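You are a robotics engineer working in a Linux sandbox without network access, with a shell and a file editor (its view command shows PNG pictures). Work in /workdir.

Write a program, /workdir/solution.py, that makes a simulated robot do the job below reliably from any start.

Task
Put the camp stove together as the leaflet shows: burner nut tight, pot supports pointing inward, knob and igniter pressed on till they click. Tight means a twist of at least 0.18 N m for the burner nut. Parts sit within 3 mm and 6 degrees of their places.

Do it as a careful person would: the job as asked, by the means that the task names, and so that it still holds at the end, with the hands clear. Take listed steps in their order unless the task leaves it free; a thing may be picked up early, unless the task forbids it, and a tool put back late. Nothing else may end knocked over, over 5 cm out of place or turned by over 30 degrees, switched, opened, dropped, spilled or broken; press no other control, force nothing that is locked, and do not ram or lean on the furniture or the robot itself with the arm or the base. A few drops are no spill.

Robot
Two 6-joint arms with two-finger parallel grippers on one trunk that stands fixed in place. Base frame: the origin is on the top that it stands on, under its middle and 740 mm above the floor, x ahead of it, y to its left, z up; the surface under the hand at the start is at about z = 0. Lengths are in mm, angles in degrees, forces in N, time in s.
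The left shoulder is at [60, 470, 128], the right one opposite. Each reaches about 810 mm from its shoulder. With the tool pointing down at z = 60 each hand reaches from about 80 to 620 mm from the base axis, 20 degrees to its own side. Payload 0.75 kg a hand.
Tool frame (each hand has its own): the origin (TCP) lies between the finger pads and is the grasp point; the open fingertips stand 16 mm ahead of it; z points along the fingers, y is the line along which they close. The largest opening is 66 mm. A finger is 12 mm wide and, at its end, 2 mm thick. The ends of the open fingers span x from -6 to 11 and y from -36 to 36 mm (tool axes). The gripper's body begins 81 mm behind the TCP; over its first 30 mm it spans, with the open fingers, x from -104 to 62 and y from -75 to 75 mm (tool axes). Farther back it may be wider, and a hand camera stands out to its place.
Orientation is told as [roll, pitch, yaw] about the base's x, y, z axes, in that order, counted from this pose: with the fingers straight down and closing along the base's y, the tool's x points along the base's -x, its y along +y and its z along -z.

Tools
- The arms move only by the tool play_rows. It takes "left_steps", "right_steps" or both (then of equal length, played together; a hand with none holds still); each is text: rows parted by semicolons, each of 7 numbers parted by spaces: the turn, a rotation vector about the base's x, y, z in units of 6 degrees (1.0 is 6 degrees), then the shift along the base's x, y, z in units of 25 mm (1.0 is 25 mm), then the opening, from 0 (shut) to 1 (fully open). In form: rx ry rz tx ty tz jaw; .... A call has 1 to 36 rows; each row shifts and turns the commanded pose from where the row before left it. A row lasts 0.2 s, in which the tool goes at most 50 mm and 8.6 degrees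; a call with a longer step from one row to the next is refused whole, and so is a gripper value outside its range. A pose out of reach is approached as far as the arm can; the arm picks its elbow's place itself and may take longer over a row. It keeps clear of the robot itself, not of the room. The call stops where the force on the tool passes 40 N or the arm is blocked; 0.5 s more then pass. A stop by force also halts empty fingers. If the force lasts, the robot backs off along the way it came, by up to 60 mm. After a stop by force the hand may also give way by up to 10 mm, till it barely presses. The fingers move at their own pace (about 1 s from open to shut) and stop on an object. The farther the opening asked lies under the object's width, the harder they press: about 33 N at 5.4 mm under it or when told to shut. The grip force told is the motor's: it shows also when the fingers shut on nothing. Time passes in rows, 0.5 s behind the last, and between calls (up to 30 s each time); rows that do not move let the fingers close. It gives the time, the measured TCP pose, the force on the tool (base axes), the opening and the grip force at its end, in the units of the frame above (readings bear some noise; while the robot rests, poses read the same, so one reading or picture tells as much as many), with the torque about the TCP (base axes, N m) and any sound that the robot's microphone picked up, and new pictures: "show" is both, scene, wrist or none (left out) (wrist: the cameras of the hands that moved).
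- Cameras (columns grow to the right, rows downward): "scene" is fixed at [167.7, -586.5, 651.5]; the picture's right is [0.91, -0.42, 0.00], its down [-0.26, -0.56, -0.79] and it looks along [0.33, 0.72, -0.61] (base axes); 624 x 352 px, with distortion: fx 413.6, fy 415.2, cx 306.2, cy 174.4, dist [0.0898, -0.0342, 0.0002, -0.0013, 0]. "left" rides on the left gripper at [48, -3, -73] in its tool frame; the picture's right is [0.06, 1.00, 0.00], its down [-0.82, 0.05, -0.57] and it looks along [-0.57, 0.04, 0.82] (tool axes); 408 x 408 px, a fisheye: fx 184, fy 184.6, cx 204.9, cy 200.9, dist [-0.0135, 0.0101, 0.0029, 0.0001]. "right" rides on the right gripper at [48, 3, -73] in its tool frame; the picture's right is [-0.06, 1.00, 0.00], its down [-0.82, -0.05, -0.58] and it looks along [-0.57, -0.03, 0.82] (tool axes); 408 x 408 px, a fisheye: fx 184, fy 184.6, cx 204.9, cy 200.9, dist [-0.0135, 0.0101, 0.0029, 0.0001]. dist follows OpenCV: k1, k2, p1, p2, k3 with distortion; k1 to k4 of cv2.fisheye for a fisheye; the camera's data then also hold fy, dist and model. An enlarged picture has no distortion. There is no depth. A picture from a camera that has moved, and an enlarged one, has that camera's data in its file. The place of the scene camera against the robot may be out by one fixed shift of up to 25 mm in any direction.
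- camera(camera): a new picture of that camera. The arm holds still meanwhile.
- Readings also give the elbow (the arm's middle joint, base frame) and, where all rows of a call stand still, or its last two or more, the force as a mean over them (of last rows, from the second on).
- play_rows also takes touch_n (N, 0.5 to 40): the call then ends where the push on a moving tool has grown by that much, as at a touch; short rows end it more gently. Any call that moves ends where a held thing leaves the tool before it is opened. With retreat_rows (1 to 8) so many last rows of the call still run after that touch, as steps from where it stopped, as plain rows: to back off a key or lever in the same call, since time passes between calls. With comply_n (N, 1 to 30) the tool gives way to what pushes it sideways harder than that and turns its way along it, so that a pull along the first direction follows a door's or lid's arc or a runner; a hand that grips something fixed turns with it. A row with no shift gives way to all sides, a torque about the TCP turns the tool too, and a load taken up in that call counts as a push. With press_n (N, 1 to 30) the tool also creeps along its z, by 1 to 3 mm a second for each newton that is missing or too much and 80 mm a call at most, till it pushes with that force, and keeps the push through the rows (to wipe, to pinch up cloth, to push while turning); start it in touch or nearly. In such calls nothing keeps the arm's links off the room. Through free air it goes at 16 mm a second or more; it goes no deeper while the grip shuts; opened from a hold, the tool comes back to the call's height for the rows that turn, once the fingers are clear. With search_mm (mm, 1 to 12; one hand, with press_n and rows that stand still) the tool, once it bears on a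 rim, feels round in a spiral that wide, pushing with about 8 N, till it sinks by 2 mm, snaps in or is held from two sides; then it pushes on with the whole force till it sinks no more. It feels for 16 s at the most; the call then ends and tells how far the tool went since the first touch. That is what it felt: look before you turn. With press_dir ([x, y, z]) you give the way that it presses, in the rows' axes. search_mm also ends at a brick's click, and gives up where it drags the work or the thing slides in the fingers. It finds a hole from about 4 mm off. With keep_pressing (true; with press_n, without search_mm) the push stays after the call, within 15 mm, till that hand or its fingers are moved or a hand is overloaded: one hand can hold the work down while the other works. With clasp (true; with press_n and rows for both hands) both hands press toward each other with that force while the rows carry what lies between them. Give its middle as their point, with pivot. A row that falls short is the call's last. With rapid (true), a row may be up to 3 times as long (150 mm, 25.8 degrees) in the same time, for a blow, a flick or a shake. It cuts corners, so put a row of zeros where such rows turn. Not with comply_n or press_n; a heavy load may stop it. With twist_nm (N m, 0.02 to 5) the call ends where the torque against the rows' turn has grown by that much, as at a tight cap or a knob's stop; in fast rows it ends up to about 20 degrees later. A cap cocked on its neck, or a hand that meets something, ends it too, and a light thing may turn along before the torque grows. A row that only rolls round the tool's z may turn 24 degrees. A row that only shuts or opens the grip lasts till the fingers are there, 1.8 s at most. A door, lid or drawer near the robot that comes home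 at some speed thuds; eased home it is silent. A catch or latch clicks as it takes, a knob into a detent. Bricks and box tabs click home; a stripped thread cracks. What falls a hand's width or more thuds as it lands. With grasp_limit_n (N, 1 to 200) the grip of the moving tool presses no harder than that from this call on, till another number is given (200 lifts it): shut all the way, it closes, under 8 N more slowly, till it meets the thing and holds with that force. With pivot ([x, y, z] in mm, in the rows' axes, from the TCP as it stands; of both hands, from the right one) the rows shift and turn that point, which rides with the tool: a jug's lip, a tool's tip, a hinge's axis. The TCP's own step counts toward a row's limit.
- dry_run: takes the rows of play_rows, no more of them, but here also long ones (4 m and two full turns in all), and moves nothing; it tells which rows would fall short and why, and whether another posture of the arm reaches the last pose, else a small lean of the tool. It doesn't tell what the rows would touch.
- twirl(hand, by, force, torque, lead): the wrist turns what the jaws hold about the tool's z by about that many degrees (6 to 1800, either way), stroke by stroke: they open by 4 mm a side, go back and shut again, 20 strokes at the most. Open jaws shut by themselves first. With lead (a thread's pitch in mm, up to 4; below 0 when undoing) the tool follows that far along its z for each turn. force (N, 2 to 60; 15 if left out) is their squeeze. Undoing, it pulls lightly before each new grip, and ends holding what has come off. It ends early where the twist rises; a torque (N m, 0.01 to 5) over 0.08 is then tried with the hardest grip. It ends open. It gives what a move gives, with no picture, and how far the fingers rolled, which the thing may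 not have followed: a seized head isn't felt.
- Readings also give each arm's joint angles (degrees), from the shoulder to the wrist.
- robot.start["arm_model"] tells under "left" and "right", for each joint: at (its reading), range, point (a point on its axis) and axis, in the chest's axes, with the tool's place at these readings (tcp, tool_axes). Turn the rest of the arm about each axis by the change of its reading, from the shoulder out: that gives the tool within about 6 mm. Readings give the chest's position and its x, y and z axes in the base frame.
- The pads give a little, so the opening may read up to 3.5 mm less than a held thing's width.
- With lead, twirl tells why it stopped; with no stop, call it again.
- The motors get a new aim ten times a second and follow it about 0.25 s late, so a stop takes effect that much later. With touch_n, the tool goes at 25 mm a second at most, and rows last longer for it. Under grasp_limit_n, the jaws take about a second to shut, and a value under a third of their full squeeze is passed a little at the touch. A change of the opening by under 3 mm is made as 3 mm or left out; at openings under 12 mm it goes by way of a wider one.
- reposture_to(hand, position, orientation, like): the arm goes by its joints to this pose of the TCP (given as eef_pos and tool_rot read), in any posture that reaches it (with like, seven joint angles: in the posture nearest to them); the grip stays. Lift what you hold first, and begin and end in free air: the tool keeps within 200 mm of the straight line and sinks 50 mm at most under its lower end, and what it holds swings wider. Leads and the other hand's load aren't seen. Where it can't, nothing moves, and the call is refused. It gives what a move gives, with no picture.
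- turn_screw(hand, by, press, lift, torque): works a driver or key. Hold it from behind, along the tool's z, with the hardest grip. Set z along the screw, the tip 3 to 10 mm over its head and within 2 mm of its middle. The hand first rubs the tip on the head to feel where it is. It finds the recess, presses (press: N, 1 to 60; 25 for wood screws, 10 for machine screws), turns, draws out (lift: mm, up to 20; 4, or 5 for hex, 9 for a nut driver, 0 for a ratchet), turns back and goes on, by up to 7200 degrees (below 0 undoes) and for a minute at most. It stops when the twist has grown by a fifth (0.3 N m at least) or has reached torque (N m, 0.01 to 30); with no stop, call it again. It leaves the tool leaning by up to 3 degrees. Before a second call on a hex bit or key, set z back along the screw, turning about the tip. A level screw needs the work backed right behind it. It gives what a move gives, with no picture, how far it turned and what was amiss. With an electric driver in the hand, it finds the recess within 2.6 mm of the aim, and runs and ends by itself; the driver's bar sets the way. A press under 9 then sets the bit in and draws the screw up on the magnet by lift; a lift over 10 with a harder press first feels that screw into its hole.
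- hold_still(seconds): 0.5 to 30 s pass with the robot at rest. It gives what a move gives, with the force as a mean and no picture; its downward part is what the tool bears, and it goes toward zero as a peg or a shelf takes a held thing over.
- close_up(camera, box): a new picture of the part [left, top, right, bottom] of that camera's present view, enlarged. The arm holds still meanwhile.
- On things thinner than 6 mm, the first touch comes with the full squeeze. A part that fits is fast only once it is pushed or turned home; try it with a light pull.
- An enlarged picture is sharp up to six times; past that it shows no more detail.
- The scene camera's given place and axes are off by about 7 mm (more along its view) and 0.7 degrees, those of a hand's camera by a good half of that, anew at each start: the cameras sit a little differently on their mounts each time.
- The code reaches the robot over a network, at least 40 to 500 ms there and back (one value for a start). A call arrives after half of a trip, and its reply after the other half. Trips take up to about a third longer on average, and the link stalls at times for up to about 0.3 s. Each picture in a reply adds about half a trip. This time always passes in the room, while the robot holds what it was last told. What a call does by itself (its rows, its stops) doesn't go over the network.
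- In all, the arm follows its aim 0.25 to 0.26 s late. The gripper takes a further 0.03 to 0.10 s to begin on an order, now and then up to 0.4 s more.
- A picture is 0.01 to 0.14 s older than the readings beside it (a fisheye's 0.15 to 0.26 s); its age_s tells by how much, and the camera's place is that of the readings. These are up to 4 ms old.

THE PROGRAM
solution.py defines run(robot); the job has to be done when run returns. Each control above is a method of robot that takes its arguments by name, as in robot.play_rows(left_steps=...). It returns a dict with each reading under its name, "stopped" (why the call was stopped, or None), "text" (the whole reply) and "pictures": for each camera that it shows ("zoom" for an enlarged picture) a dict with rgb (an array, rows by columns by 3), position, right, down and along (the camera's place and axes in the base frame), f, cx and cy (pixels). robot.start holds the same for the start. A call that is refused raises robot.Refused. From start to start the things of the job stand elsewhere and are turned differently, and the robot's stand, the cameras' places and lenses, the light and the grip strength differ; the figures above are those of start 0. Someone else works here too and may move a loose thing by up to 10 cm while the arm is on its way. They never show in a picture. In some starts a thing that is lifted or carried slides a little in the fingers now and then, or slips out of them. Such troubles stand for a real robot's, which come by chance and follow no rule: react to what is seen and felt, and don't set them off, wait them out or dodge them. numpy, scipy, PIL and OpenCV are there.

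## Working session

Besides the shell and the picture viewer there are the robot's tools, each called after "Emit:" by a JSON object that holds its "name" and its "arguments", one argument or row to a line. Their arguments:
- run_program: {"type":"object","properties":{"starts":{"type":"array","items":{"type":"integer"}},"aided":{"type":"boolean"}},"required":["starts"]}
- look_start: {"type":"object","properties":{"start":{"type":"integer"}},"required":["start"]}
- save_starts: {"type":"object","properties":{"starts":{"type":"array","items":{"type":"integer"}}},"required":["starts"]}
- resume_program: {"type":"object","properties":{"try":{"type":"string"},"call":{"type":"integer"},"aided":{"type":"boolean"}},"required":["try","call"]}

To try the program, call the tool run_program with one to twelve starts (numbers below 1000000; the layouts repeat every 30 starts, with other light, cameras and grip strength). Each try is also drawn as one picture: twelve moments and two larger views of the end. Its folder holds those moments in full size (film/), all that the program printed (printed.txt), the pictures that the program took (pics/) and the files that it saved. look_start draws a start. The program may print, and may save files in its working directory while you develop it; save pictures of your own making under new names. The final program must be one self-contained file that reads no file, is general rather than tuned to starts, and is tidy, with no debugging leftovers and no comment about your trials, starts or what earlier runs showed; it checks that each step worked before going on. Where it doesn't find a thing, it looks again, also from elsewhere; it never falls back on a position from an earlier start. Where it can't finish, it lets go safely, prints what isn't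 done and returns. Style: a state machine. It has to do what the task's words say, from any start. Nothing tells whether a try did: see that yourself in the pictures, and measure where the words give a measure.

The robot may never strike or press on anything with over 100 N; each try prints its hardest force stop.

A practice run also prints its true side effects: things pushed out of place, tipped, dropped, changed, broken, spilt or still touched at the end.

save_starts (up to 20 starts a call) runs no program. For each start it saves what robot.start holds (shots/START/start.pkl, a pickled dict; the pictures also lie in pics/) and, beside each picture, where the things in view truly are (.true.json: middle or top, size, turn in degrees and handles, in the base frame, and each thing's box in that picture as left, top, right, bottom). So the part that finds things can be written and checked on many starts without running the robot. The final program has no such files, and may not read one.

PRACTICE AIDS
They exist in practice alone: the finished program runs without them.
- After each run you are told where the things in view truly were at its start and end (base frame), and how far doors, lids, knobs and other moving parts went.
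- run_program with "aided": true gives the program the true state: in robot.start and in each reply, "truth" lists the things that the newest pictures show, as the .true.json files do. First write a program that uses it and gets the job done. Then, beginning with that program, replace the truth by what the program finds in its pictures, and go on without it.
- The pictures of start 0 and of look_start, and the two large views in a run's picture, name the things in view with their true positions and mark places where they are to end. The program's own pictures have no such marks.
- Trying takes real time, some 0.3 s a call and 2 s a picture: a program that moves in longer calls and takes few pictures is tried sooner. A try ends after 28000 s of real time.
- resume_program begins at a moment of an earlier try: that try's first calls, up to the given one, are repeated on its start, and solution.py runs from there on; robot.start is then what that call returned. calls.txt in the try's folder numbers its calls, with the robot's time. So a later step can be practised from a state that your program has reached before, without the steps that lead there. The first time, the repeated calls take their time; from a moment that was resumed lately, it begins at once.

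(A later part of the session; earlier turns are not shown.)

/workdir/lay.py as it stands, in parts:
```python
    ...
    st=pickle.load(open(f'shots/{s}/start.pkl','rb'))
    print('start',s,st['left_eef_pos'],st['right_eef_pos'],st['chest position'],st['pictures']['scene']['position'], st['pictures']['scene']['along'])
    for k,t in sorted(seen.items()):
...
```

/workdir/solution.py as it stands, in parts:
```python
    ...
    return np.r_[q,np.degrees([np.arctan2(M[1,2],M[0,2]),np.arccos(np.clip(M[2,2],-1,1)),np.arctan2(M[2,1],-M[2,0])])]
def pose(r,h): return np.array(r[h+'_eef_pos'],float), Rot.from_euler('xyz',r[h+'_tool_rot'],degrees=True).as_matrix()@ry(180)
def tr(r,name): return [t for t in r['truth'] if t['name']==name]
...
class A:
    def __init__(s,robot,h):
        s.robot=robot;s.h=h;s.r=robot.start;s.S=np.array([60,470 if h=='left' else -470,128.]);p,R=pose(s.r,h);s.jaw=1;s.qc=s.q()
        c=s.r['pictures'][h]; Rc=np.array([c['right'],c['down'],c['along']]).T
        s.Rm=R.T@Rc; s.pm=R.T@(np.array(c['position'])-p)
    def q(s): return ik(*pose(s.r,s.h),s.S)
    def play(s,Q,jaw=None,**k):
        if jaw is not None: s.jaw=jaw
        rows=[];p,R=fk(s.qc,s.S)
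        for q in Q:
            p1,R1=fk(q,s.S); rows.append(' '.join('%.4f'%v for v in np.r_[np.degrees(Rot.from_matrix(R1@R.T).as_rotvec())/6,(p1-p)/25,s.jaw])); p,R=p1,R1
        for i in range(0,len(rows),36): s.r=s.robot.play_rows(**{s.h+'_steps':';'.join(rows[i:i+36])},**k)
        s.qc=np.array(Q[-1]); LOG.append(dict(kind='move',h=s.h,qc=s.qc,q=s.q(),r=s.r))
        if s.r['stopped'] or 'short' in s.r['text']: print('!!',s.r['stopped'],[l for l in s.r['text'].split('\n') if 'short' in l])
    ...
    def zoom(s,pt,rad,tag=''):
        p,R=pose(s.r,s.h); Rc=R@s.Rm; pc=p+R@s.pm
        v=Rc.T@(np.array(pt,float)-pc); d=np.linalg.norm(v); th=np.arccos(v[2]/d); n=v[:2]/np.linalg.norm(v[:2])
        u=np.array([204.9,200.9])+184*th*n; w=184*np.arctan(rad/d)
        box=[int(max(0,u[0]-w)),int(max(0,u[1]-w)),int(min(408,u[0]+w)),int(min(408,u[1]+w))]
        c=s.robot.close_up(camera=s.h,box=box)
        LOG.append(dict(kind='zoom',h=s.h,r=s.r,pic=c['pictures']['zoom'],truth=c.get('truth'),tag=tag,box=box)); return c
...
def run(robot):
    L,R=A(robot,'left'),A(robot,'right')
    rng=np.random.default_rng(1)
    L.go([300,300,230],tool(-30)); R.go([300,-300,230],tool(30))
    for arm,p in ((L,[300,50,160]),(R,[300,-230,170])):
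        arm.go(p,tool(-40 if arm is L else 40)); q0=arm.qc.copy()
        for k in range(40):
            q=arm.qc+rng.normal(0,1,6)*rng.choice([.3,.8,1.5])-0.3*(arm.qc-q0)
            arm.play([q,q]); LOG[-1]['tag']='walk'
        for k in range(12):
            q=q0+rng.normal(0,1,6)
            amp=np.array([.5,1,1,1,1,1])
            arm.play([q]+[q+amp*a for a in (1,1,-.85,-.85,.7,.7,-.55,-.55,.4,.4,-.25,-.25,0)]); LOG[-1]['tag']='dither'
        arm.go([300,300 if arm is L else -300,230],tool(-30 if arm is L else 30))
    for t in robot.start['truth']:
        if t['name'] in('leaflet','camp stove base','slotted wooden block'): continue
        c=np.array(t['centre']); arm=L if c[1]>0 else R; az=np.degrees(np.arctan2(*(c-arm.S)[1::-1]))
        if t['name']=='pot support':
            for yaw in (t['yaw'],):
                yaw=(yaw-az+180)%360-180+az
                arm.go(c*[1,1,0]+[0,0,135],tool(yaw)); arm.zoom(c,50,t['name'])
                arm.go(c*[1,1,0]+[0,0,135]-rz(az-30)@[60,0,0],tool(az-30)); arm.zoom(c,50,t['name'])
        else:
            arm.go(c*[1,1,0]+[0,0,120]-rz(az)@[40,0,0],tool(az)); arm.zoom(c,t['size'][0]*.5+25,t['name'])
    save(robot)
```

View /workdir/t/a.png

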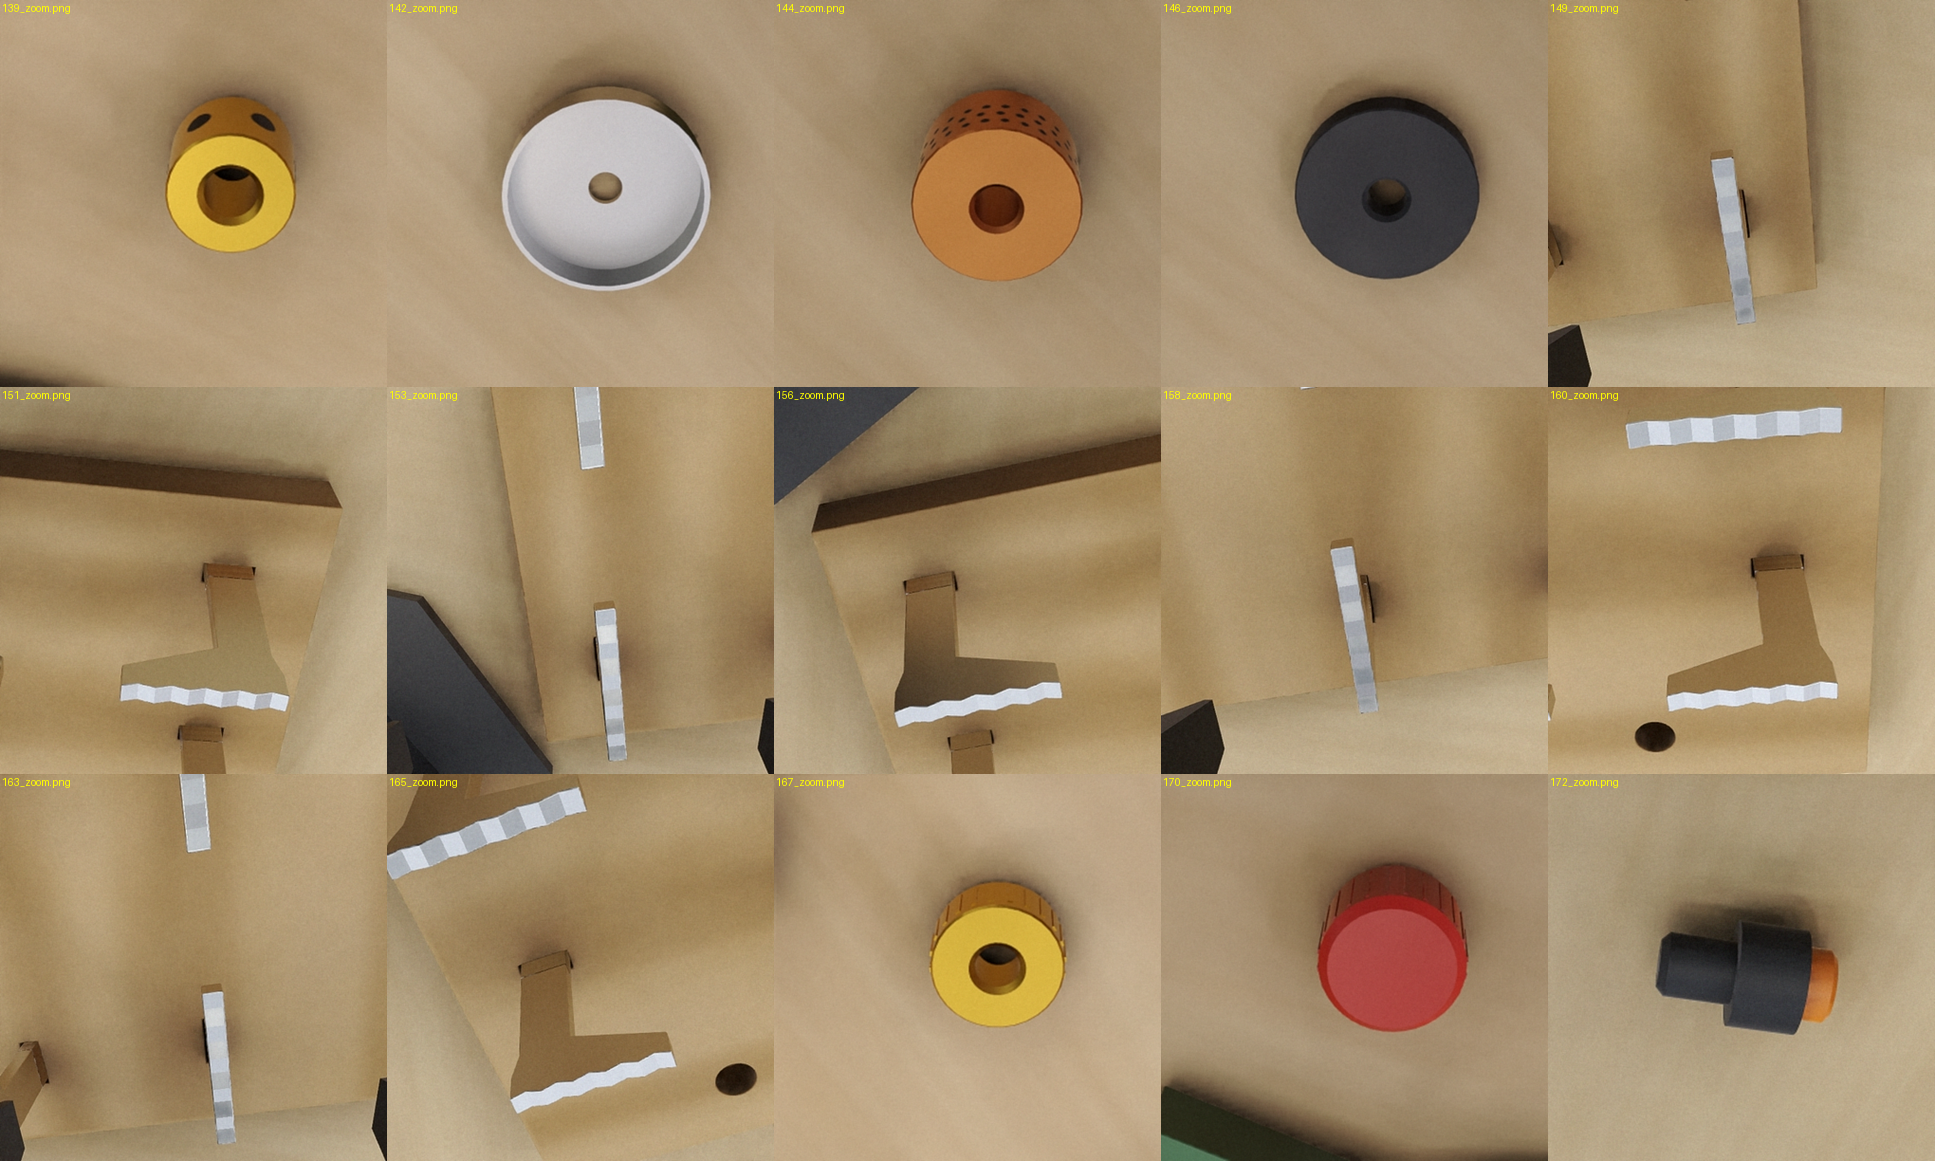

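```bash
cd /workdir; df -h . | tail -1
mkdir -p src dev; cat > src/10_geometry.py <<'EOF'
"""Puts a camp stove together with two arms, guided by the hand cameras.

Lengths are in mm and angles in degrees. A pose is a 4 x 4 matrix in the robot's
base frame unless its name says otherwise.
"""
from dataclasses import dataclass

import cv2
import numpy as np
from scipy.ndimage import map_coordinates
from scipy.optimize import least_squares
from scipy.spatial.transform import Rotation


class Trouble(Exception):
    """A step did not work out."""


# ---------------------------------------------------------------- geometry

def shift(x=0.0, y=0.0, z=0.0):
    pose = np.eye(4)
    pose[:3, 3] = x, y, z
    return pose


def about_y(angle):
    c, s = np.cos(np.radians(angle)), np.sin(np.radians(angle))
    return np.array([[c, 0, s, 0], [0, 1, 0, 0], [-s, 0, c, 0], [0, 0, 0, 1]])


def about_z(angle):
    c, s = np.cos(np.radians(angle)), np.sin(np.radians(angle))
    return np.array([[c, -s, 0, 0], [s, c, 0, 0], [0, 0, 1, 0], [0, 0, 0, 1]])


def from_vector(vector):
    """The pose of a rotation vector and a shift, given as six numbers."""
    pose = shift(*vector[3:])
    pose[:3, :3] = Rotation.from_rotvec(np.radians(vector[:3])).as_matrix()
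    return pose


def to_vector(pose):
    return np.r_[np.degrees(Rotation.from_matrix(pose[:3, :3]).as_rotvec()), pose[:3, 3]]


def inverse(pose):
    result = np.eye(4)
    result[:3, :3] = pose[:3, :3].T
    result[:3, 3] = -pose[:3, :3].T @ pose[:3, 3]
    return result


def carry(pose, points):
    """Points of the pose's own frame, told in the frame that the pose is given in."""
    return np.asarray(points, float) @ pose[:3, :3].T + pose[:3, 3]


def origin(pose):
    return pose[:3, 3]


def length(vectors):
    return np.linalg.norm(vectors, axis=-1)


def unit(vectors):
    return vectors / np.maximum(length(vectors), 1e-9)[..., None]


def bearing(vector):
    return np.degrees(np.arctan2(vector[1], vector[0]))


def wrap(angle):
    return (angle + 180) % 360 - 180


def lean(pose):
    """How far the pose's z axis is from upright."""
    return np.degrees(np.arccos(np.clip(pose[2, 2], -1, 1)))


def standing(x, y, yaw=0.0, z=0.0):
    return shift(x, y, z) @ about_z(yaw)


def pointing_down(yaw, tilt=0.0):
    """A tool whose camera looks toward yaw and whose fingers are raised that way by tilt."""
    return about_z(yaw) @ about_y(180 - tilt)


# -------------------------------------------------------------- kinematics

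UPPER_ARM, ELBOW_SET, FOREARM, HAND = 300.0, 60.0, 300.0, 200.0
# Narrower than the joints' ranges: a stretched arm or a straight wrist moves badly.
JOINT_LOW = np.array([-170.0, -95.0, 33.0, -150.0, 12.0, -172.0])
JOINT_HIGH = np.array([170.0, 68.0, 160.0, 150.0, 121.0, 172.0])


def forward(shoulder, q):
    return (shift(*shoulder) @ about_z(q[0]) @ about_y(q[1]) @ shift(ELBOW_SET, 0, UPPER_ARM)
            @ about_y(q[2]) @ shift(z=FOREARM)
            @ about_z(q[3]) @ about_y(q[4]) @ about_z(q[5]) @ shift(z=HAND))


def backward(shoulder, pose):
    """The joint angles of a tool pose, elbow up; the arm is straight if it is too far."""
    wrist = origin(pose) - HAND * pose[:3, 2] - shoulder
    upper, kink = np.hypot(UPPER_ARM, ELBOW_SET), np.arctan2(ELBOW_SET, UPPER_ARM)
    bend = np.arccos(np.clip((wrist @ wrist - upper ** 2 - FOREARM ** 2) / (2 * upper * FOREARM), -1, 1))
    rise = (np.arctan2(length(wrist[:2]), wrist[2])
            - np.arctan2(FOREARM * np.sin(bend), upper + FOREARM * np.cos(bend)))
    q = np.degrees([np.arctan2(wrist[1], wrist[0]), rise - kink, bend + kink])
    m = (about_z(q[0]) @ about_y(q[1] + q[2]))[:3, :3].T @ pose[:3, :3]
    return np.r_[q, np.degrees([np.arctan2(m[1, 2], m[0, 2]), np.arccos(np.clip(m[2, 2], -1, 1)),
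                                np.arctan2(m[2, 1], -m[2, 0])])]


EOF
cat > src/20_shapes.py <<'EOF'
# ------------------------------------------------------------------ shapes

@dataclass(frozen=True)
class Turned:
    """A round part. Its frame has the origin at the middle of its foot and z along its axis."""
    name: str
    solids: tuple       # (radius, from z, to z) of each cylinder
    circles: tuple      # (radius, z) of each edge that shows in pictures
    seat: float = 0.0   # height of its foot once it is fitted
    bite: float = 0.0   # how far the fingertips reach below its top

    @property
    def radius(self):
        return max(solid[0] for solid in self.solids)

    @property
    def height(self):
        return max(solid[2] for solid in self.solids)


COLLAR = Turned("air collar", ((11.5, 0, 18),), ((11.3, 18), (5.9, 18), (11.5, 0)), 21, 13)
GUARD = Turned("wind guard", ((29, 0, 13),), ((29, 13), (27.5, 13), (29, 0)), 39, 10)
HEAD = Turned("burner head", ((18, 0, 23),), ((17.8, 23), (5.9, 23), (18, 0)), 41, 10)
DISC = Turned("flame disc", ((22, 0, 9),), ((21.8, 9), (5.9, 9), (22, 0)), 64, 7.5)
NUT = Turned("burner nut", ((12.5, 0, 12),), ((12.2, 12), (5.3, 12), (12.5, 0)), 73, 10)
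KNOB = Turned("gas knob", ((15, 0, 17),), ((13, 19), (15, 17), (15, 0)), 22, 13)
IGNITER = Turned("igniter", ((6, 0, 14), (10, 14, 28), (7, 28, 33)),
                 ((4.8, 0), (6, 1.2), (10, 14), (10, 28), (7, 32), (6, 33)), 6.5)

# The stove's frame has its origin under the burner post; the control tab points along -y.
STOVE_RADIUS, STOVE_TOP = 80.0, 21.0
TAB_SIDE, TAB_END, TAB_TOP = 52.0, 126.0, 20.5
POST_RADIUS, POST_TOP = 4.5, 85.0
STEM = np.array([28.0, -104.0, 34.0])
IGNITER_HOLE = np.array([-30.0, -104.0, TAB_TOP])
SOCKETS = [about_z(45 + 90 * k) @ shift(60, 0, 39) for k in range(4)]

# The fingertips' end and middle in the tool frame, and the widest opening.
TIP_Z, TIP_X, OPENING = 16.0, 4.2, 66.0

# What an edge's inner side has more of than its outer side, as red, green, blue.
ANY, WHITER, GREENER, DARKER, YELLOWER = (0, 0, 0), (.4, .4, .8), (-1.2, 1.0, .2), (-.6, -.6, -.6), (.9, .4, 0)


def edge_line(start, end, count, inward=(0, 0, 0), contrast=ANY):
    """Edge samples, one to a row: place, direction, inner side and contrast."""
    start, end = np.array(start, float), np.array(end, float)
    along = 0.1 + 0.8 * (np.arange(count) + 0.5) / count
    return np.c_[start + along[:, None] * (end - start),
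                 np.tile(np.r_[unit(end - start), inward, contrast], (count, 1))]


def edge_arc(centre, radius, count, contrast=ANY, first=0.0, last=360.0):
    angle = np.radians(np.linspace(first, last, count, endpoint=False))
    out = np.c_[np.cos(angle), np.sin(angle), 0 * angle]
    return np.c_[centre + radius * out, np.cross([0, 0, 1], out), -out, np.tile(contrast, (count, 1))]


def edge_rectangle(half_x, half_y, counts, contrast):
    edges = []
    for s in (1, -1):
        edges.append(edge_line((-half_x, s * half_y, 0), (half_x, s * half_y, 0), counts[0], (0, -s, 0), contrast))
        edges.append(edge_line((s * half_x, -half_y, 0), (s * half_x, half_y, 0), counts[1], (-s, 0, 0), contrast))
    return np.vstack(edges)


def carry_edges(pose, edges):
    turn = pose[:3, :3].T
    return np.c_[carry(pose, edges[:, :3]), edges[:, 3:6] @ turn, edges[:, 6:9] @ turn, edges[:, 9:]]


def behind_cylinder(points, eye, radius, low, high):
    """Which points a cylinder round the z axis hides from the eye."""
    ray = eye - points
    rate = np.where(np.abs(ray[:, 2]) < 1e-6, 1e-6, ray[:, 2])
    enter, leave = np.sort([(low - points[:, 2]) / rate, (high - points[:, 2]) / rate], axis=0)
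    enter, leave = np.maximum(enter, 0), np.minimum(leave, 1)
    nearest = -(points[:, :2] * ray[:, :2]).sum(1) / ((ray[:, :2] ** 2).sum(1) + 1e-9)
    nearest = np.clip(nearest, enter, leave)
    return (enter < leave) & (length(points[:, :2] + nearest[:, None] * ray[:, :2]) < radius)


def turned_edges(part, eye):
    """The edges of a round part that are seen from the eye, in the part's frame."""
    edges = [edge_arc((0, 0, z), radius, int(14 + 2 * radius)) for radius, z in part.circles]
    for radius, low, high in part.solids:
        spread = np.degrees(np.arccos(min(1.0, radius / max(length(eye[:2]), 1e-6))))
        if spread > 30:
            for s in (1, -1):
                x, y, _ = carry(about_z(bearing(eye) + s * spread), (radius, 0, 0))
                edges.append(edge_line((x, y, low), (x, y, high), int(2 + (high - low) / 2.5)))
    edges = np.vstack(edges)
    for radius, low, high in part.solids:
        edges = edges[~behind_cylinder(edges[:, :3], eye, radius - 0.15, low + 0.15, high - 0.15)]
    return edges


def stove_edges(eye):
    """The edges of the bare stove that are seen from the eye, in the stove's frame."""
    rim = np.vstack([edge_arc((0, 0, 16.8), STOVE_RADIUS, 50, GREENER, -45, 225),
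                     edge_line((-TAB_SIDE, -TAB_END, TAB_TOP), (TAB_SIDE, -TAB_END, TAB_TOP), 18, (0, 1, 0), GREENER)]
                    + [edge_line((s * TAB_SIDE, -66, TAB_TOP), (s * TAB_SIDE, -TAB_END, TAB_TOP), 12, (-s, 0, 0), GREENER)
                       for s in (1, -1)])
    wall_seen = (unit(eye - rim[:, :3]) * rim[:, 6:9]).sum(1) < 0
    rim[wall_seen, 9:] = -0.8 * np.array(DARKER)
    socket = np.vstack([edge_rectangle(12, 7, (7, 4), WHITER),
                        edge_rectangle(7.35, 2.8, (5, 2), -np.array(WHITER))])
    return np.vstack([rim, edge_arc(IGNITER_HOLE, 6.1, 14, DARKER), edge_arc(STEM, 2.05, 6, YELLOWER),
                      edge_arc((0, 0, POST_TOP), 3.05, 8, YELLOWER)]
                     + [carry_edges(place, socket) for place in SOCKETS])


def finger_corners(width, side):
    """A finger's outline as its camera sees it, from its back over the tip to its far edge."""
    corners = np.array([(8.76, 10.8, -4), (4.97, 1.38, TIP_Z), (4.97, -0.07, TIP_Z),
                        (-4.96, -0.07, TIP_Z), (-12, 1.87, -4)])
    return (corners + (TIP_X, width / 2, 0)) * (1, side, 1)


def finger_edges(width):
    edges = []
    for side in (1, -1):
        back, outer, near, far, flank = finger_corners(width, side)
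        edges += [edge_line(back, outer, 12, (0, 0, -1), DARKER), edge_line(outer, near, 2, (0, 0, -1), DARKER),
                  edge_line(near, far, 12, (0, side, 0), DARKER), edge_line(far, flank, 12, (0, side, 0), DARKER)]
    return np.vstack(edges)


def behind_fingers(points, eye, width, margin=0.012):
    """Which points, given in the tool frame, lie in line with a finger as seen from the eye."""
    rays = unit(points - eye)
    hidden = np.zeros(points.shape[:-1], bool)
    for side in (1, -1):
        corners = finger_corners(width, side) - eye
        normals = unit(np.cross(corners[:-1], corners[1:]))
        normals *= np.sign(normals @ (corners[0] + corners[-1]))[:, None]
        hidden |= (rays @ normals.T > -margin).all(-1)
    return hidden


EOF
cat > src/30_vision.py <<'EOF'
# ------------------------------------------------------------------ vision

TABLE_COLOUR = np.array([1.0, 0.9, 0.75], np.float32)


def camera_pose(picture):
    pose = shift(*picture["position"])
    axes = np.array([picture["right"], picture["down"], picture["along"]], float).T
    pose[:3, :3] = Rotation.from_matrix(axes).as_matrix()
    return pose


def lens_pixels(picture, points):
    """Where points of the camera's frame show in a picture."""
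    centre = np.array([picture["cx"], picture["cy"]])
    if picture.get("model") != "fisheye":
        return centre + picture["f"] * points[..., :2] / np.maximum(points[..., 2:], 1e-3)
    off = np.maximum(length(points[..., :2]), 1e-9)
    angle = np.arctan2(off, points[..., 2])
    bent = angle * np.polyval(np.r_[picture["dist"][::-1], 1], angle ** 2)
    return centre + points[..., :2] * (bent / off)[..., None] * (picture["f"], picture["fy"])


def wood_colour(rgb):
    """The table's colour in a picture, or None if too little of it shows."""
    pixels = cv2.blur(rgb.astype(np.float32), (3, 3))[::3, ::3].reshape(-1, 3) + 1
    red, green, blue = pixels.T
    wood = (red > 70) & (red < 252) & (np.abs(green / red - 0.9) < 0.08) & (np.abs(blue / red - 0.76) < 0.12)
    return np.median(pixels[wood], axis=0) if wood.mean() > 0.12 else None


@dataclass
class Match:
    """A shape laid over a picture."""
    pose: np.ndarray
    share: float        # of its visible edge samples, those that were found
    found: int
    spread: np.ndarray  # covariance of the pose, in its own frame


class View:
    """A hand camera's picture, balanced on the table's colour, with the camera's true place."""

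    def __init__(self, picture, arm):
        self.picture = picture
        self.joints = backward(arm.shoulder, camera_pose(picture) @ inverse(arm.told_mount))
        self.arm = arm
        self.width = arm.width
        self.colour = picture["rgb"].astype(np.float32) * (TABLE_COLOUR / arm.wood)
        self.smooth = cv2.GaussianBlur(self.colour, (0, 0), 0.8)
        self.size = np.array(self.colour.shape[1::-1])

    @property
    def tool(self):
        return self.arm.pose_at(self.joints)

    @property
    def camera(self):
        return self.tool @ self.arm.mount

    def eye_in(self, pose):
        return carry(inverse(pose), origin(self.camera))

    def pixels(self, pose, points):
        return lens_pixels(self.picture, carry(inverse(self.camera) @ pose, points))

    def shows(self, pose, points, blockers=()):
        """Which points of a thing are in the picture and behind neither a finger nor a blocker."""
        pixels = self.pixels(pose, points)
        seen = ((pixels > 3) & (pixels < self.size - 4)).all(-1)
        seen &= ~behind_fingers(carry(inverse(self.tool) @ pose, points), origin(self.arm.mount), self.width)
        for place, radius, low, high in blockers:
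            seen &= ~behind_cylinder(carry(inverse(place) @ pose, points), self.eye_in(place), radius, low, high)
        return seen

    def colour_at(self, pose, points):
        """The median colour of those of the points that show, or None."""
        points = np.asarray(points, float)
        pixels = np.rint(self.pixels(pose, points[self.shows(pose, points)])).astype(int)
        return np.median(self.smooth[pixels[:, 1], pixels[:, 0]], axis=0) if len(pixels) else None

    def _normals(self, pose, edges):
        """The samples' pixels, and the directions across their edges toward the inner side."""
        here, ahead, inner = self.pixels(pose, edges[:, :3] + 0.1 * np.stack([0 * edges[:, :3], edges[:, 3:6],
                                                                              edges[:, 6:9]]))
        normals = unit(ahead - here)[:, ::-1] * (-1, 1)
        return here, normals * np.where(((inner - here) * normals).sum(1) < 0, -1, 1)[:, None]

    @staticmethod
    def _strength(step, contrast):
        return np.where(contrast.any(-1), (step * contrast).sum(-1), length(step))

    def _candidates(self, pose, edges, reach, yaws):
        """The few poses within reach (along the pose's axes) at which the edges fit roughly."""
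        middle = edges[:, :3].mean(0)
        eye = self.eye_in(pose)
        distance = length(eye - middle)
        sight = unit(eye - middle)
        across = unit(np.cross(sight, (0.1, 0.2, 1.0)))
        axes = np.array([across, np.cross(sight, across), sight])
        pixel = 1 / length(np.diff(self.pixels(pose, [middle, middle + across]), axis=0))[0]
        blur = np.clip(max(reach) / pixel / 16, 1.5, 4.0)
        step = 1.3 * blur * pixel
        steps = step * np.array([1, 1, min(8.0, 0.7 * distance / length(edges[:, :3] - middle).max())])
        counts = (np.abs(axes) @ reach / steps).astype(int)
        grid = np.stack(np.meshgrid(*[s * np.arange(-n, n + 1) for s, n in zip(steps, counts)]), -1).reshape(-1, 3) @ axes
        grid = grid[(np.abs(grid) <= np.array(reach) + step).all(1)].astype(np.float32)
        soft = cv2.GaussianBlur(self.colour, (0, 0), blur)
        slope_y, slope_x = (np.pad(s * 2.5 * blur, ((1, 1), (1, 1), (0, 0))) for s in np.gradient(soft, axis=(0, 1)))
        few = edges[::1 + len(edges) // 130]
        contrast = few[:, 9:].astype(np.float32)
        found = []
        for yaw in yaws:
            turned = pose @ shift(*middle) @ about_z(yaw) @ shift(*-middle)
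            normals = self._normals(turned, few)[1].astype(np.float32)
            for some in np.array_split(grid, 1 + len(grid) // 3000):
                pixels = np.rint(self.pixels(turned, few[:, :3] + some[:, None])) + 1
                x, y = np.clip(pixels, 0, self.size + 1).astype(int).transpose(2, 0, 1)
                rise = slope_x[y, x] * normals[:, :1] + slope_y[y, x] * normals[:, 1:]
                score = np.tanh(self._strength(rise, contrast) / 0.3).sum(1)
                found += [(score[i], turned, some[i]) for i in np.argsort(-score)[:12]]
        chosen = []
        for _, turned, move in sorted(found, key=lambda item: -item[0]):
            if len(chosen) < 4 and all(np.abs(axes @ (move - other) / steps).max() > 1.5 for _, other in chosen):
                chosen.append((turned, move))
        return [turned @ shift(*move) for turned, move in chosen], 2 * blur

    def _trace(self, pose, edges, reach):
        """For each sample, the nearest strong edge within reach (pixels) across it."""
        pixels, normals = self._normals(pose, edges)
        offsets = np.arange(-np.ceil(reach) - 1.5, np.ceil(reach) + 1.6, 0.5)
        x, y = (pixels[:, None] + offsets[:, None] * normals[:, None]).transpose(2, 0, 1)
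        profile = np.stack([map_coordinates(self.smooth[..., c], [y, x], order=1, mode="nearest") for c in range(3)], -1)
        strength = self._strength(profile[:, 4:] - profile[:, :-4], edges[:, None, 9:])
        before, peak, after, offsets = strength[:, :-2], strength[:, 1:-1], strength[:, 2:], offsets[3:-3]
        worth = np.where((peak >= before) & (peak > after) & (peak > 0.045), np.sqrt(np.abs(peak)), 0)
        best = (np.arange(len(edges)), (worth * np.exp(-(offsets / reach) ** 2)).argmax(1))
        fine = 0.25 * (before - after)[best] / np.minimum((before - 2 * peak + after)[best], -1e-9)
        ok = worth[best] > 0
        return ok, (pixels + (offsets[best[1]] + np.where(ok, fine, 0))[:, None] * normals)[ok], normals[ok]

    def _refine(self, pose, outline, expected, doubt, reach):
        """Draws the outline onto the picture's edges, held to the expected pose by its doubt."""
        nudges = [from_vector(1e-3 * axis) for axis in np.eye(6)]
        prior = np.diag(1 / np.square(doubt))
        for span in (reach, 0.7 * reach, 0.5 * reach, 2.5, 2.0):
            span = max(span, 2.0)
            edges = outline(pose)
            if len(edges) < 12:
                return None
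            ok, marks, normals = self._trace(pose, edges, span)
            points = edges[ok, :3]
            for _ in range(3):
                moved = np.stack([points] + [carry(nudge, points) for nudge in nudges])
                gaps = ((self.pixels(pose, moved) - marks) * normals).sum(-1)
                jacobian = (gaps[1:] - gaps[0]).T / 1e-3
                weights = 1 / (1 + (gaps[0] / (0.3 * span)) ** 2) / (0.5 * span) ** 2
                information = jacobian.T @ (weights[:, None] * jacobian)
                pull = jacobian.T @ (weights * gaps[0]) + prior @ to_vector(inverse(expected) @ pose)
                pose = pose @ from_vector(-np.linalg.solve(information + prior, pull))
        found = np.exp(-(gaps[0] / 1.3) ** 2).sum()
        return Match(pose, found / len(edges), int(found), np.linalg.inv(information + 1e-4 * np.eye(6)))

    def match(self, expected, edges_from, reach, doubt, yaws=(0,), blockers=None):
        """Finds a shape near its expected pose; edges_from(eye) gives its edges in its own frame.

        reach is how far it is sought along its axes, doubt how far each of its three turns
        and three shifts may be off. Without blockers, not even the fingers hide it.
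        """
        def outline(pose):
            edges = edges_from(self.eye_in(pose))
            return edges if blockers is None else edges[self.shows(pose, edges[:, :3], blockers)]

        if len(outline(expected)) < 12:
            return None
        starts, span = self._candidates(expected, outline(expected), reach, yaws)
        matches = [self._refine(start, outline, expected, np.array(doubt, float), span) for start in starts]
        return max(filter(None, matches), key=lambda match: match.share * match.found, default=None)


EOF
cat > src/40_arm.py <<'EOF'
# -------------------------------------------------------------------- arms

# How far each joint's command must lead before friction lets the joint move.
STICTION = np.array([0.08, 0.60, 0.27, 0.11, 0.13, 0.09])
FINGERTIPS = shift(TIP_X, 0, TIP_Z)


class Link:
    """The way to the robot; it keeps the newest readings."""

    def __init__(self, robot):
        self.robot = robot
        self.readings = dict(robot.start)

    def call(self, control, **arguments):
        try:
            reply = getattr(self.robot, control)(**arguments)
        except self.robot.Refused as refusal:
            raise Trouble(f"{control} was refused: {refusal}") from refusal
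        self.readings.update(reply)
        return reply


class Arm:
    """One arm. Its poses are true ones: the readings, put right by what its camera has seen."""

    def __init__(self, link, side):
        self.link, self.side = link, side
        start = link.robot.start
        self.shoulder = np.add(start["arm_model"][side]["point"][1], start["chest position"])
        self.sign = np.sign(self.shoulder[1])
        self.lens = start["pictures"][side]
        self.told_mount = inverse(self._read_pose()) @ camera_pose(self.lens)
        self.fingers_mount = self.mount = self.told_mount
        self.offsets = np.zeros(6)
        self.aim = self.joints
        self.jaw = self.width
        self.wood = np.array([195.0, 175.0, 146.0], np.float32)
        self.balance(self.lens)

    def _read_pose(self):
        pose = shift(*self.link.readings[self.side + "_eef_pos"])
        pose[:3, :3] = Rotation.from_euler("xyz", self.link.readings[self.side + "_tool_rot"], degrees=True).as_matrix()
        return pose @ about_y(180)

    @property
    def joints(self):
        return backward(self.shoulder, self._read_pose())

    @property
    def width(self):
        return self.link.readings[self.side + "_width"]

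    @property
    def pose(self):
        return self.pose_at(self.joints)

    def pose_at(self, joints):
        return forward(self.shoulder, joints + self.offsets)

    def joints_for(self, pose):
        return backward(self.shoulder, pose) - self.offsets

    def slack(self, pose):
        """How far the joint nearest to its limit is from it at this pose; below 0 it is out of reach."""
        joints = self.joints_for(pose)
        return min((joints - JOINT_LOW).min(), (JOINT_HIGH - joints).min())

    def azimuth(self, point):
        return bearing(np.asarray(point)[:2] - self.shoulder[:2])

    # Moving

    def _rows(self, aims):
        """The rows that take the command through these joint angles, cut to the allowed size."""
        rows, last = [], self.aim
        for aim in aims:
            a, b = forward(self.shoulder, last), forward(self.shoulder, aim)
            pieces = 1 + int(max(length(to_vector(b @ inverse(a))[:3]) / 8.0, length(origin(b) - origin(a)) / 45))
            for k in range(1, pieces + 1):
                b = forward(self.shoulder, last + (aim - last) * k / pieces)
                numbers = np.r_[to_vector(b @ inverse(a))[:3] / 6, (origin(b) - origin(a)) / 25, self.jaw / OPENING]
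                rows.append(" ".join(f"{number:.4f}" for number in numbers))
                a = b
            last = aim
        return rows

    def command(self, aims, **options):
        """Plays commanded joint angles and gives the reply."""
        rows = self._rows(aims)
        self.aim = np.array(aims[-1])
        for first in range(0, len(rows), 36):
            reply = self.link.call("play_rows", **{self.side + "_steps": ";".join(rows[first:first + 36])}, **options)
            if reply["stopped"] or "out of reach" in reply["text"]:
                self.aim = self.joints
                break
        return reply

    def follow(self, path, rest=1, touching=False, **options):
        """Moves through joint angles, each joint's command leading by its friction."""
        before = self.joints
        lead = np.clip(self.aim - before, -STICTION, STICTION)
        aims, last = [], before
        for k, joints in enumerate(path):
            ahead = path[min(k + 1, len(path) - 1)] - last
            lead = np.where(np.abs(ahead) > 0.04, np.sign(ahead) * STICTION, lead)
            aims.append(joints + lead)
            last = joints
        reply = self.command(aims + aims[-1:] * rest, **options)
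        if not touching:
            if reply["stopped"] or "out of reach" in reply["text"]:
                raise Trouble(f"the {self.side} arm was held up ({reply['stopped'] or 'out of reach'})")
            now = self.joints
            moved = (now - before) * np.sign(lead) > 0.12
            self.aim = now + np.where(moved, np.sign(lead) * STICTION, np.clip(self.aim - now, -STICTION, STICTION))
        return reply

    def line(self, start, end, step):
        """Joint angles along the straight way between two poses, easing in and out."""
        turn, move = to_vector(end @ inverse(start))[:3], origin(end) - origin(start)
        count = 1 + int(1.3 * max(length(move) / step, length(turn) / 6))
        share = np.arange(1, count + 1) / count
        share = 0.4 * share + 0.6 * share ** 2 * (3 - 2 * share)
        return [self.joints_for(shift(*origin(start) + s * move) @ from_vector(np.r_[s * turn, 0, 0, 0])
                                @ shift(*-origin(start)) @ start) for s in share]

    def swing(self, start, end):
        """Joint angles along the joints' own straight way between two poses."""
        first, last = self.joints_for(start), self.joints_for(end)
        count = 1 + int(max(np.abs(last - first).max() / 7, length(origin(end) - origin(start)) / 32))
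        return [first + (last - first) * k / count for k in range(1, count + 1)]

    def glide(self, pose, step=15.0, **options):
        return self.follow(self.line(self.pose, pose, step), **options)

    def settle(self, pose, point=FINGERTIPS, across=0.6, height=1.2, tries=4):
        """Corrects the hand till a point of it is where it would be at the pose; tells if it is."""
        for attempt in range(tries + 1):
            miss = origin(self.pose @ point) - origin(pose @ point)
            if length(miss[:2]) < across and abs(miss[2]) < height:
                return True
            if attempt < tries:
                self.follow([self.joints_for(pose)], rest=2)
        return False

    def set_jaw(self, width):
        self.jaw = float(np.clip(width, 0, OPENING))
        self.command([self.aim] * 2)

    # Seeing

    def balance(self, picture):
        wood = wood_colour(picture["rgb"])
        if wood is not None:
            self.wood = wood

    def look(self):
        picture = self.link.call("camera", camera=self.side)["pictures"][self.side]
        self.balance(picture)
        return View(picture, self)

    def look_at(self, points, margin=0.0):
        """An enlarged picture that takes in these points and a margin round them."""
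        local = carry(inverse(self.pose @ self.mount), np.atleast_2d(points))
        pixels = lens_pixels(self.lens, local)
        extra = self.lens["f"] * np.arctan(margin / length(local))[:, None]
        low, high = (pixels - extra).min(0), (pixels + extra).max(0)
        middle, half = (low + high) / 2, np.maximum((high - low) / 2, 22)
        low, high = np.clip(middle - half, 45, 320), np.clip(middle + half, 88, 363)
        box = [int(v) for v in np.r_[low, high]]
        return View(self.link.call("close_up", camera=self.side, box=box)["pictures"]["zoom"], self)

    def find_fingers(self):
        """Finds where the camera really sits, from how the open fingers show in it."""
        edges = carry_edges(inverse(FINGERTIPS), finger_edges(self.width))
        view = self.look_at(carry(self.pose @ FINGERTIPS, edges[:, :3]), 12)
        expected = view.tool @ FINGERTIPS
        match = view.match(expected, lambda eye: edges, (14, 12, 14), (0.3, 0.3, 0.3, 8, 8, 8))
        if match is None or match.share < 0.6:
            return False
        self.fingers_mount = self.mount = FINGERTIPS @ inverse(match.pose) @ view.camera
        return True


class Calibration:
    """Works out the arms' joint offsets from the poses in which their cameras saw the stove."""
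    DOUBT = np.r_[[1.8] * 6, [0.25] * 3, [0.3] * 3]
    LOOSENESS = np.diag(np.square([0.15, 0.15, 0.15, 0.7, 0.7, 0.7]))

    def __init__(self, arms):
        self.arms = arms
        self.errors = np.zeros((len(arms), 12))
        self.places = []      # x, y and yaw of the stove, one for each spell in which it stood still
        self.sightings = []

    def _mount(self, index, errors):
        return FINGERTIPS @ from_vector(errors[6:]) @ inverse(FINGERTIPS) @ self.arms[index].fingers_mount

    def new_spell(self, pose):
        self.places.append(np.r_[origin(pose)[:2], bearing(pose[:3, 0])])

    def add(self, view, match):
        """Takes in a sighting of the stove and gives how far it is from the best fit."""
        whiten = np.linalg.inv(np.linalg.cholesky(match.spread + self.LOOSENESS))
        self.sightings.append((self.arms.index(view.arm), view.joints, inverse(match.pose) @ view.camera,
                               whiten, len(self.places) - 1))
        size = self.errors.size

        def misfits(x):
            errors, places = x[:size].reshape(self.errors.shape), x[size:].reshape(-1, 3)
            mounts = [self._mount(index, row) for index, row in enumerate(errors)]
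            parts = [(errors / self.DOUBT).ravel()]
            for index, joints, camera_in_stove, weight, spell in self.sightings:
                camera = forward(self.arms[index].shoulder, joints + errors[index, :6]) @ mounts[index]
                parts.append(weight @ to_vector(camera_in_stove @ inverse(camera) @ standing(*places[spell])))
            return np.concatenate(parts)

        fit = least_squares(misfits, np.r_[self.errors.ravel(), np.ravel(self.places)], loss="soft_l1",
                            f_scale=2.0, xtol=1e-5, ftol=1e-4)
        self.errors, self.places = fit.x[:size].reshape(self.errors.shape), list(fit.x[size:].reshape(-1, 3))
        for index, arm in enumerate(self.arms):
            arm.offsets, arm.mount = self.errors[index, :6], self._mount(index, self.errors[index])
        return length(fit.fun[-6:])


EOF
cat > dev/hooks.py <<'EOF'


# ---- dev hooks
import pickle as _pickle, os as _os, time as _time, traceback as _tb
np.set_printoptions(precision=2, suppress=True, linewidth=170)
DBG = {'n': 0, 'draw': _os.environ.get('DRAW'), 'robot': None}
class Recorder:
    def __init__(s, robot):
        s._r = robot; s.start = robot.start; s.Refused = robot.Refused; s.log = []; s.truth = {}; s.t = 0
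        s._see(robot.start)
    def _see(s, r):
        if r.get('truth'): s.truth_list = r['truth']
        for t in r.get('truth') or []: s.truth[t['name']] = t
        s.t = r.get('time_s', s.t)
    def __getattr__(s, name):
        def f(**k):
            try: r = getattr(s._r, name)(**k)
            except s.Refused as e:
                s.log.append((name, k, ('refused', str(e)))); raise
            s._see(r); q = dict(r)
            q['pictures'] = {c: dict(p, rgb=cv2.imencode('.png', p['rgb'])[1]) for c, p in (r.get('pictures') or {}).items()} if not _os.environ.get('REPLAY') else {}
            s.log.append((name, k, q))
            extra = [l for l in r['text'].split('\n') if not l.startswith(('left_', 'right_', 'chest', 'time_s')) and 'joints allow' not in l] if name not in ('camera', 'close_up') else []
            if extra or r['stopped']: say('   <%s>' % name, r['stopped'], ' | '.join(extra)[:400])
            return r
        return f
def say(*a):
    r = DBG['robot']; print('[%d %.0fs]' % (len(r.log), r.t) if r else '', *a)
_match = View.match
def _dmatch(self, expected, edges_from, reach, doubt, yaws=(0,), blockers=None):
    m = _match(self, expected, edges_from, reach, doubt, yaws, blockers)
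    DBG['last'] = (self, expected, edges_from, reach, doubt, yaws, blockers, m)
    if DBG['draw']:
        im = cv2.resize(self.picture['rgb'], None, fx=2, fy=2, interpolation=cv2.INTER_CUBIC)
        for pose, col in ((expected, (0, 0, 255)), (m.pose if m else None, (255, 0, 255))):
            if pose is None: continue
            e = edges_from(self.eye_in(pose))
            if blockers is not None: e = e[self.shows(pose, e[:, :3], blockers)]
            for u in self.pixels(pose, e[:, :3]):
                if np.abs(u).max() < 3000: cv2.circle(im, tuple(int(round(x)) for x in (u + .5) * 2 - .5), 1 if col[0] == 0 else 2, col, -1)
        n = len(DBG['robot'].log) if DBG['robot'] else 0
        cv2.putText(im, '%d %s' % (n, '%.2f %d' % (m.share, m.found) if m else 'none'), (8, 36), 0, 1.1, (255, 255, 0), 2)
        _os.makedirs(DBG['draw'], exist_ok=True); DBG['n'] += 1
        cv2.imwrite('%s/%04d_%03d.jpg' % (DBG['draw'], n, DBG['n']), im[..., ::-1])
    return m
View.match = _dmatch
_run = run
def run(robot):
    rec = DBG['robot'] = Recorder(robot); t0 = _time.process_time()
    try: _run(rec)
    except Exception:
        if _os.environ.get('REPLAY'): raise
        print(_tb.format_exc())
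    finally:
        print('cpu %.0f s' % (_time.process_time() - t0))
        if not _os.environ.get('REPLAY'): _pickle.dump(dict(start=robot.start, log=rec.log), open('log.pkl', 'wb'))
EOF
cat > build.py <<'EOF'
import sys,glob
# build.py final | build.py dev [extra files]
parts=[open(f).read() for f in sorted(glob.glob('src/*.py'))]
if sys.argv[1]=='dev': parts+=[open(f).read() for f in sys.argv[2:]]+[open('dev/hooks.py').read()]
open('solution.py','w').write(''.join(parts).rstrip()+'\n')
compile(open('solution.py').read(),'solution.py','exec')
EOF
cat > replay.py <<'EOF'
import sys,os,pickle,cv2,importlib.util,shutil
# replay.py RUNDIR [own] : replays the recorded replies through solution.py (own: the run's own copy); overlays go to t/dbg
class End(BaseException): pass
class Fake:
    class Refused(Exception): pass
    def __init__(s,run):
        d=pickle.load(open(run+'/log.pkl','rb')); s.start=d['start']; s.log=d['log']; s.i=0
    def __getattr__(s,name):
        def f(**k):
            if s.i>=len(s.log) or s.log[s.i][0]!=name: raise End('%d: wanted %s'%(s.i,name))
            r=s.log[s.i][2]; s.i+=1
            if isinstance(r,tuple): raise s.Refused(r[1])
            r=dict(r); r['pictures']={c:dict(p,rgb=cv2.imdecode(p['rgb'],1)) for c,p in r['pictures'].items()}; return r
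        return f
def load(path='solution.py'):
    spec=importlib.util.spec_from_file_location('sol',path); m=importlib.util.module_from_spec(spec); sys.modules['sol']=m; spec.loader.exec_module(m); return m
if __name__=='__main__':
    os.environ['REPLAY']='1'; os.environ['DRAW']='t/dbg'; shutil.rmtree('t/dbg',ignore_errors=True)
    m=load(sys.argv[1]+'/solution.py' if len(sys.argv)>2 else 'solution.py')
    try: m.run(Fake(sys.argv[1]))
    except End as e: print('END',e)
EOF
cat > dev/e1.py <<'EOF'
def stove_pose(t): return standing(*t['centre'][:2],t['yaw'])@shift(0,23,0)
NAMES={'brass air collar':COLLAR,'wind guard':GUARD,'copper burner head':HEAD,'flame disc':DISC,'burner nut':NUT,'red gas knob':KNOB,'push igniter':IGNITER}
def park(a): return shift(280,430*a.sign,230)@pointing_down(a.azimuth([280,430*a.sign]))
def go(a,pose,rest=3): a.follow(a.swing(a.pose,pose),rest=rest)
def see_stove(a,stove,reach,yaws,doubt,blockers=()):
    pts=carry(stove,stove_edges(np.array([0,0,300.]))[:,:3]); v=a.look_at(pts,reach[0]*.6)
    return v,v.match(stove,stove_edges,reach,doubt,yaws,blockers)
def setup(robot):
    link=Link(robot); arms=[Arm(link,'left'),Arm(link,'right')]
    for a in arms:
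        go(a,park(a)); say('fingers',a.find_fingers(),to_vector(a.mount@inverse(a.told_mount)),origin(a.mount)-origin(a.told_mount))
    cal=Calibration(arms); stove=stove_pose(robot.truth['camp stove base']); cal.new_spell(stove)
    for a in arms:
        az=a.azimuth(origin(stove)); r=min(length((origin(stove)-a.shoulder)[:2]),530)
        for k,(dr,da,z,yaw,tilt) in enumerate(((-20,0,170,0,0),(-150,0,150,0,20),(-50,-8,160,50,0),(-50,8,190,-50,0))):
            go(a,shift(*a.shoulder[:2])@about_z(az+da)@shift(r+dr,0,z)@pointing_down(yaw,tilt))
            v,m=see_stove(a,stove,(28,28,16) if k==0 else (14,14,8),(-6,-3,0,3,6) if k==0 else (-3,0,3),(4,4,5,20,20,12))
            res=cal.add(v,m); stove=standing(*cal.places[-1])
            say(a.side,'share %.2f %d'%(m.share,m.found),'res %.1f'%res,cal.errors[arms.index(a)],cal.places[-1])
        go(a,park(a),0)
    return link,arms,cal,stove
EOF
cat > dev/e2.py <<'EOF'
def run(robot):
    link,arms,cal,stove=setup(robot)
    a=arms[0]
    for name,part in NAMES.items():
        t=robot.truth[name]; a=arms[0] if t['centre'][1]>0 else arms[1]
        p=standing(*t['centre'][:2]); az=a.azimuth(origin(p))
        if part is IGNITER: p=standing(*t['centre'][:2],t['yaw'],10)@about_y(90)@shift(z=-16.5)
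        for dr,z,yaw,tilt in ((-20,110,0,0),(-20,60,0,0),(-90,70,0,20)):
            T=shift(*t['centre'][:2])@about_z(az)@shift(dr,0,z)@pointing_down(yaw,tilt)
            if a.slack(T)<0: continue
            if z>100: go(a,shift(z=50)@T,0)
            go(a,T); 
            v=a.look_at(carry(p,[0,0,part.height*.6]),part.radius+18)
            m=v.match(p,lambda eye:turned_edges(part,eye),(12,12,8),(.5,.5,.01,10,10,8),blockers=())
            say(name,'%.2f %d'%(m.share,m.found),origin(m.pose),t['centre'],t['yaw'])
        T=shift(*t['centre'][:2])@about_z(az)@shift(-20,0,70)@pointing_down(0)
        if part in (COLLAR,GUARD,DISC) and a.slack(T)>0:
            for k in range(3):
                T2=shift(*np.random.default_rng(k).normal(0,4,3))@T
                a.glide(T2,rest=2); e=[origin(a.pose)-origin(T2)]
                for i in range(3): a.follow([a.joints_for(T2)],rest=2); e.append(origin(a.pose)-origin(T2))
                T3=shift(z=-8)@T2; a.glide(T3,step=4,rest=2); e.append(origin(a.pose)-origin(T3))
                say('  settle',*[x.round(1) for x in e])
        a.glide(shift(z=90)@a.pose@shift(z=-10),rest=0)
        if part is KNOB: go(a,park(a),0)
EOF
python3 build.py dev dev/e1.py dev/e2.py
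```

```text
/dev/vda        252G  1.6G   80G   2% /
```

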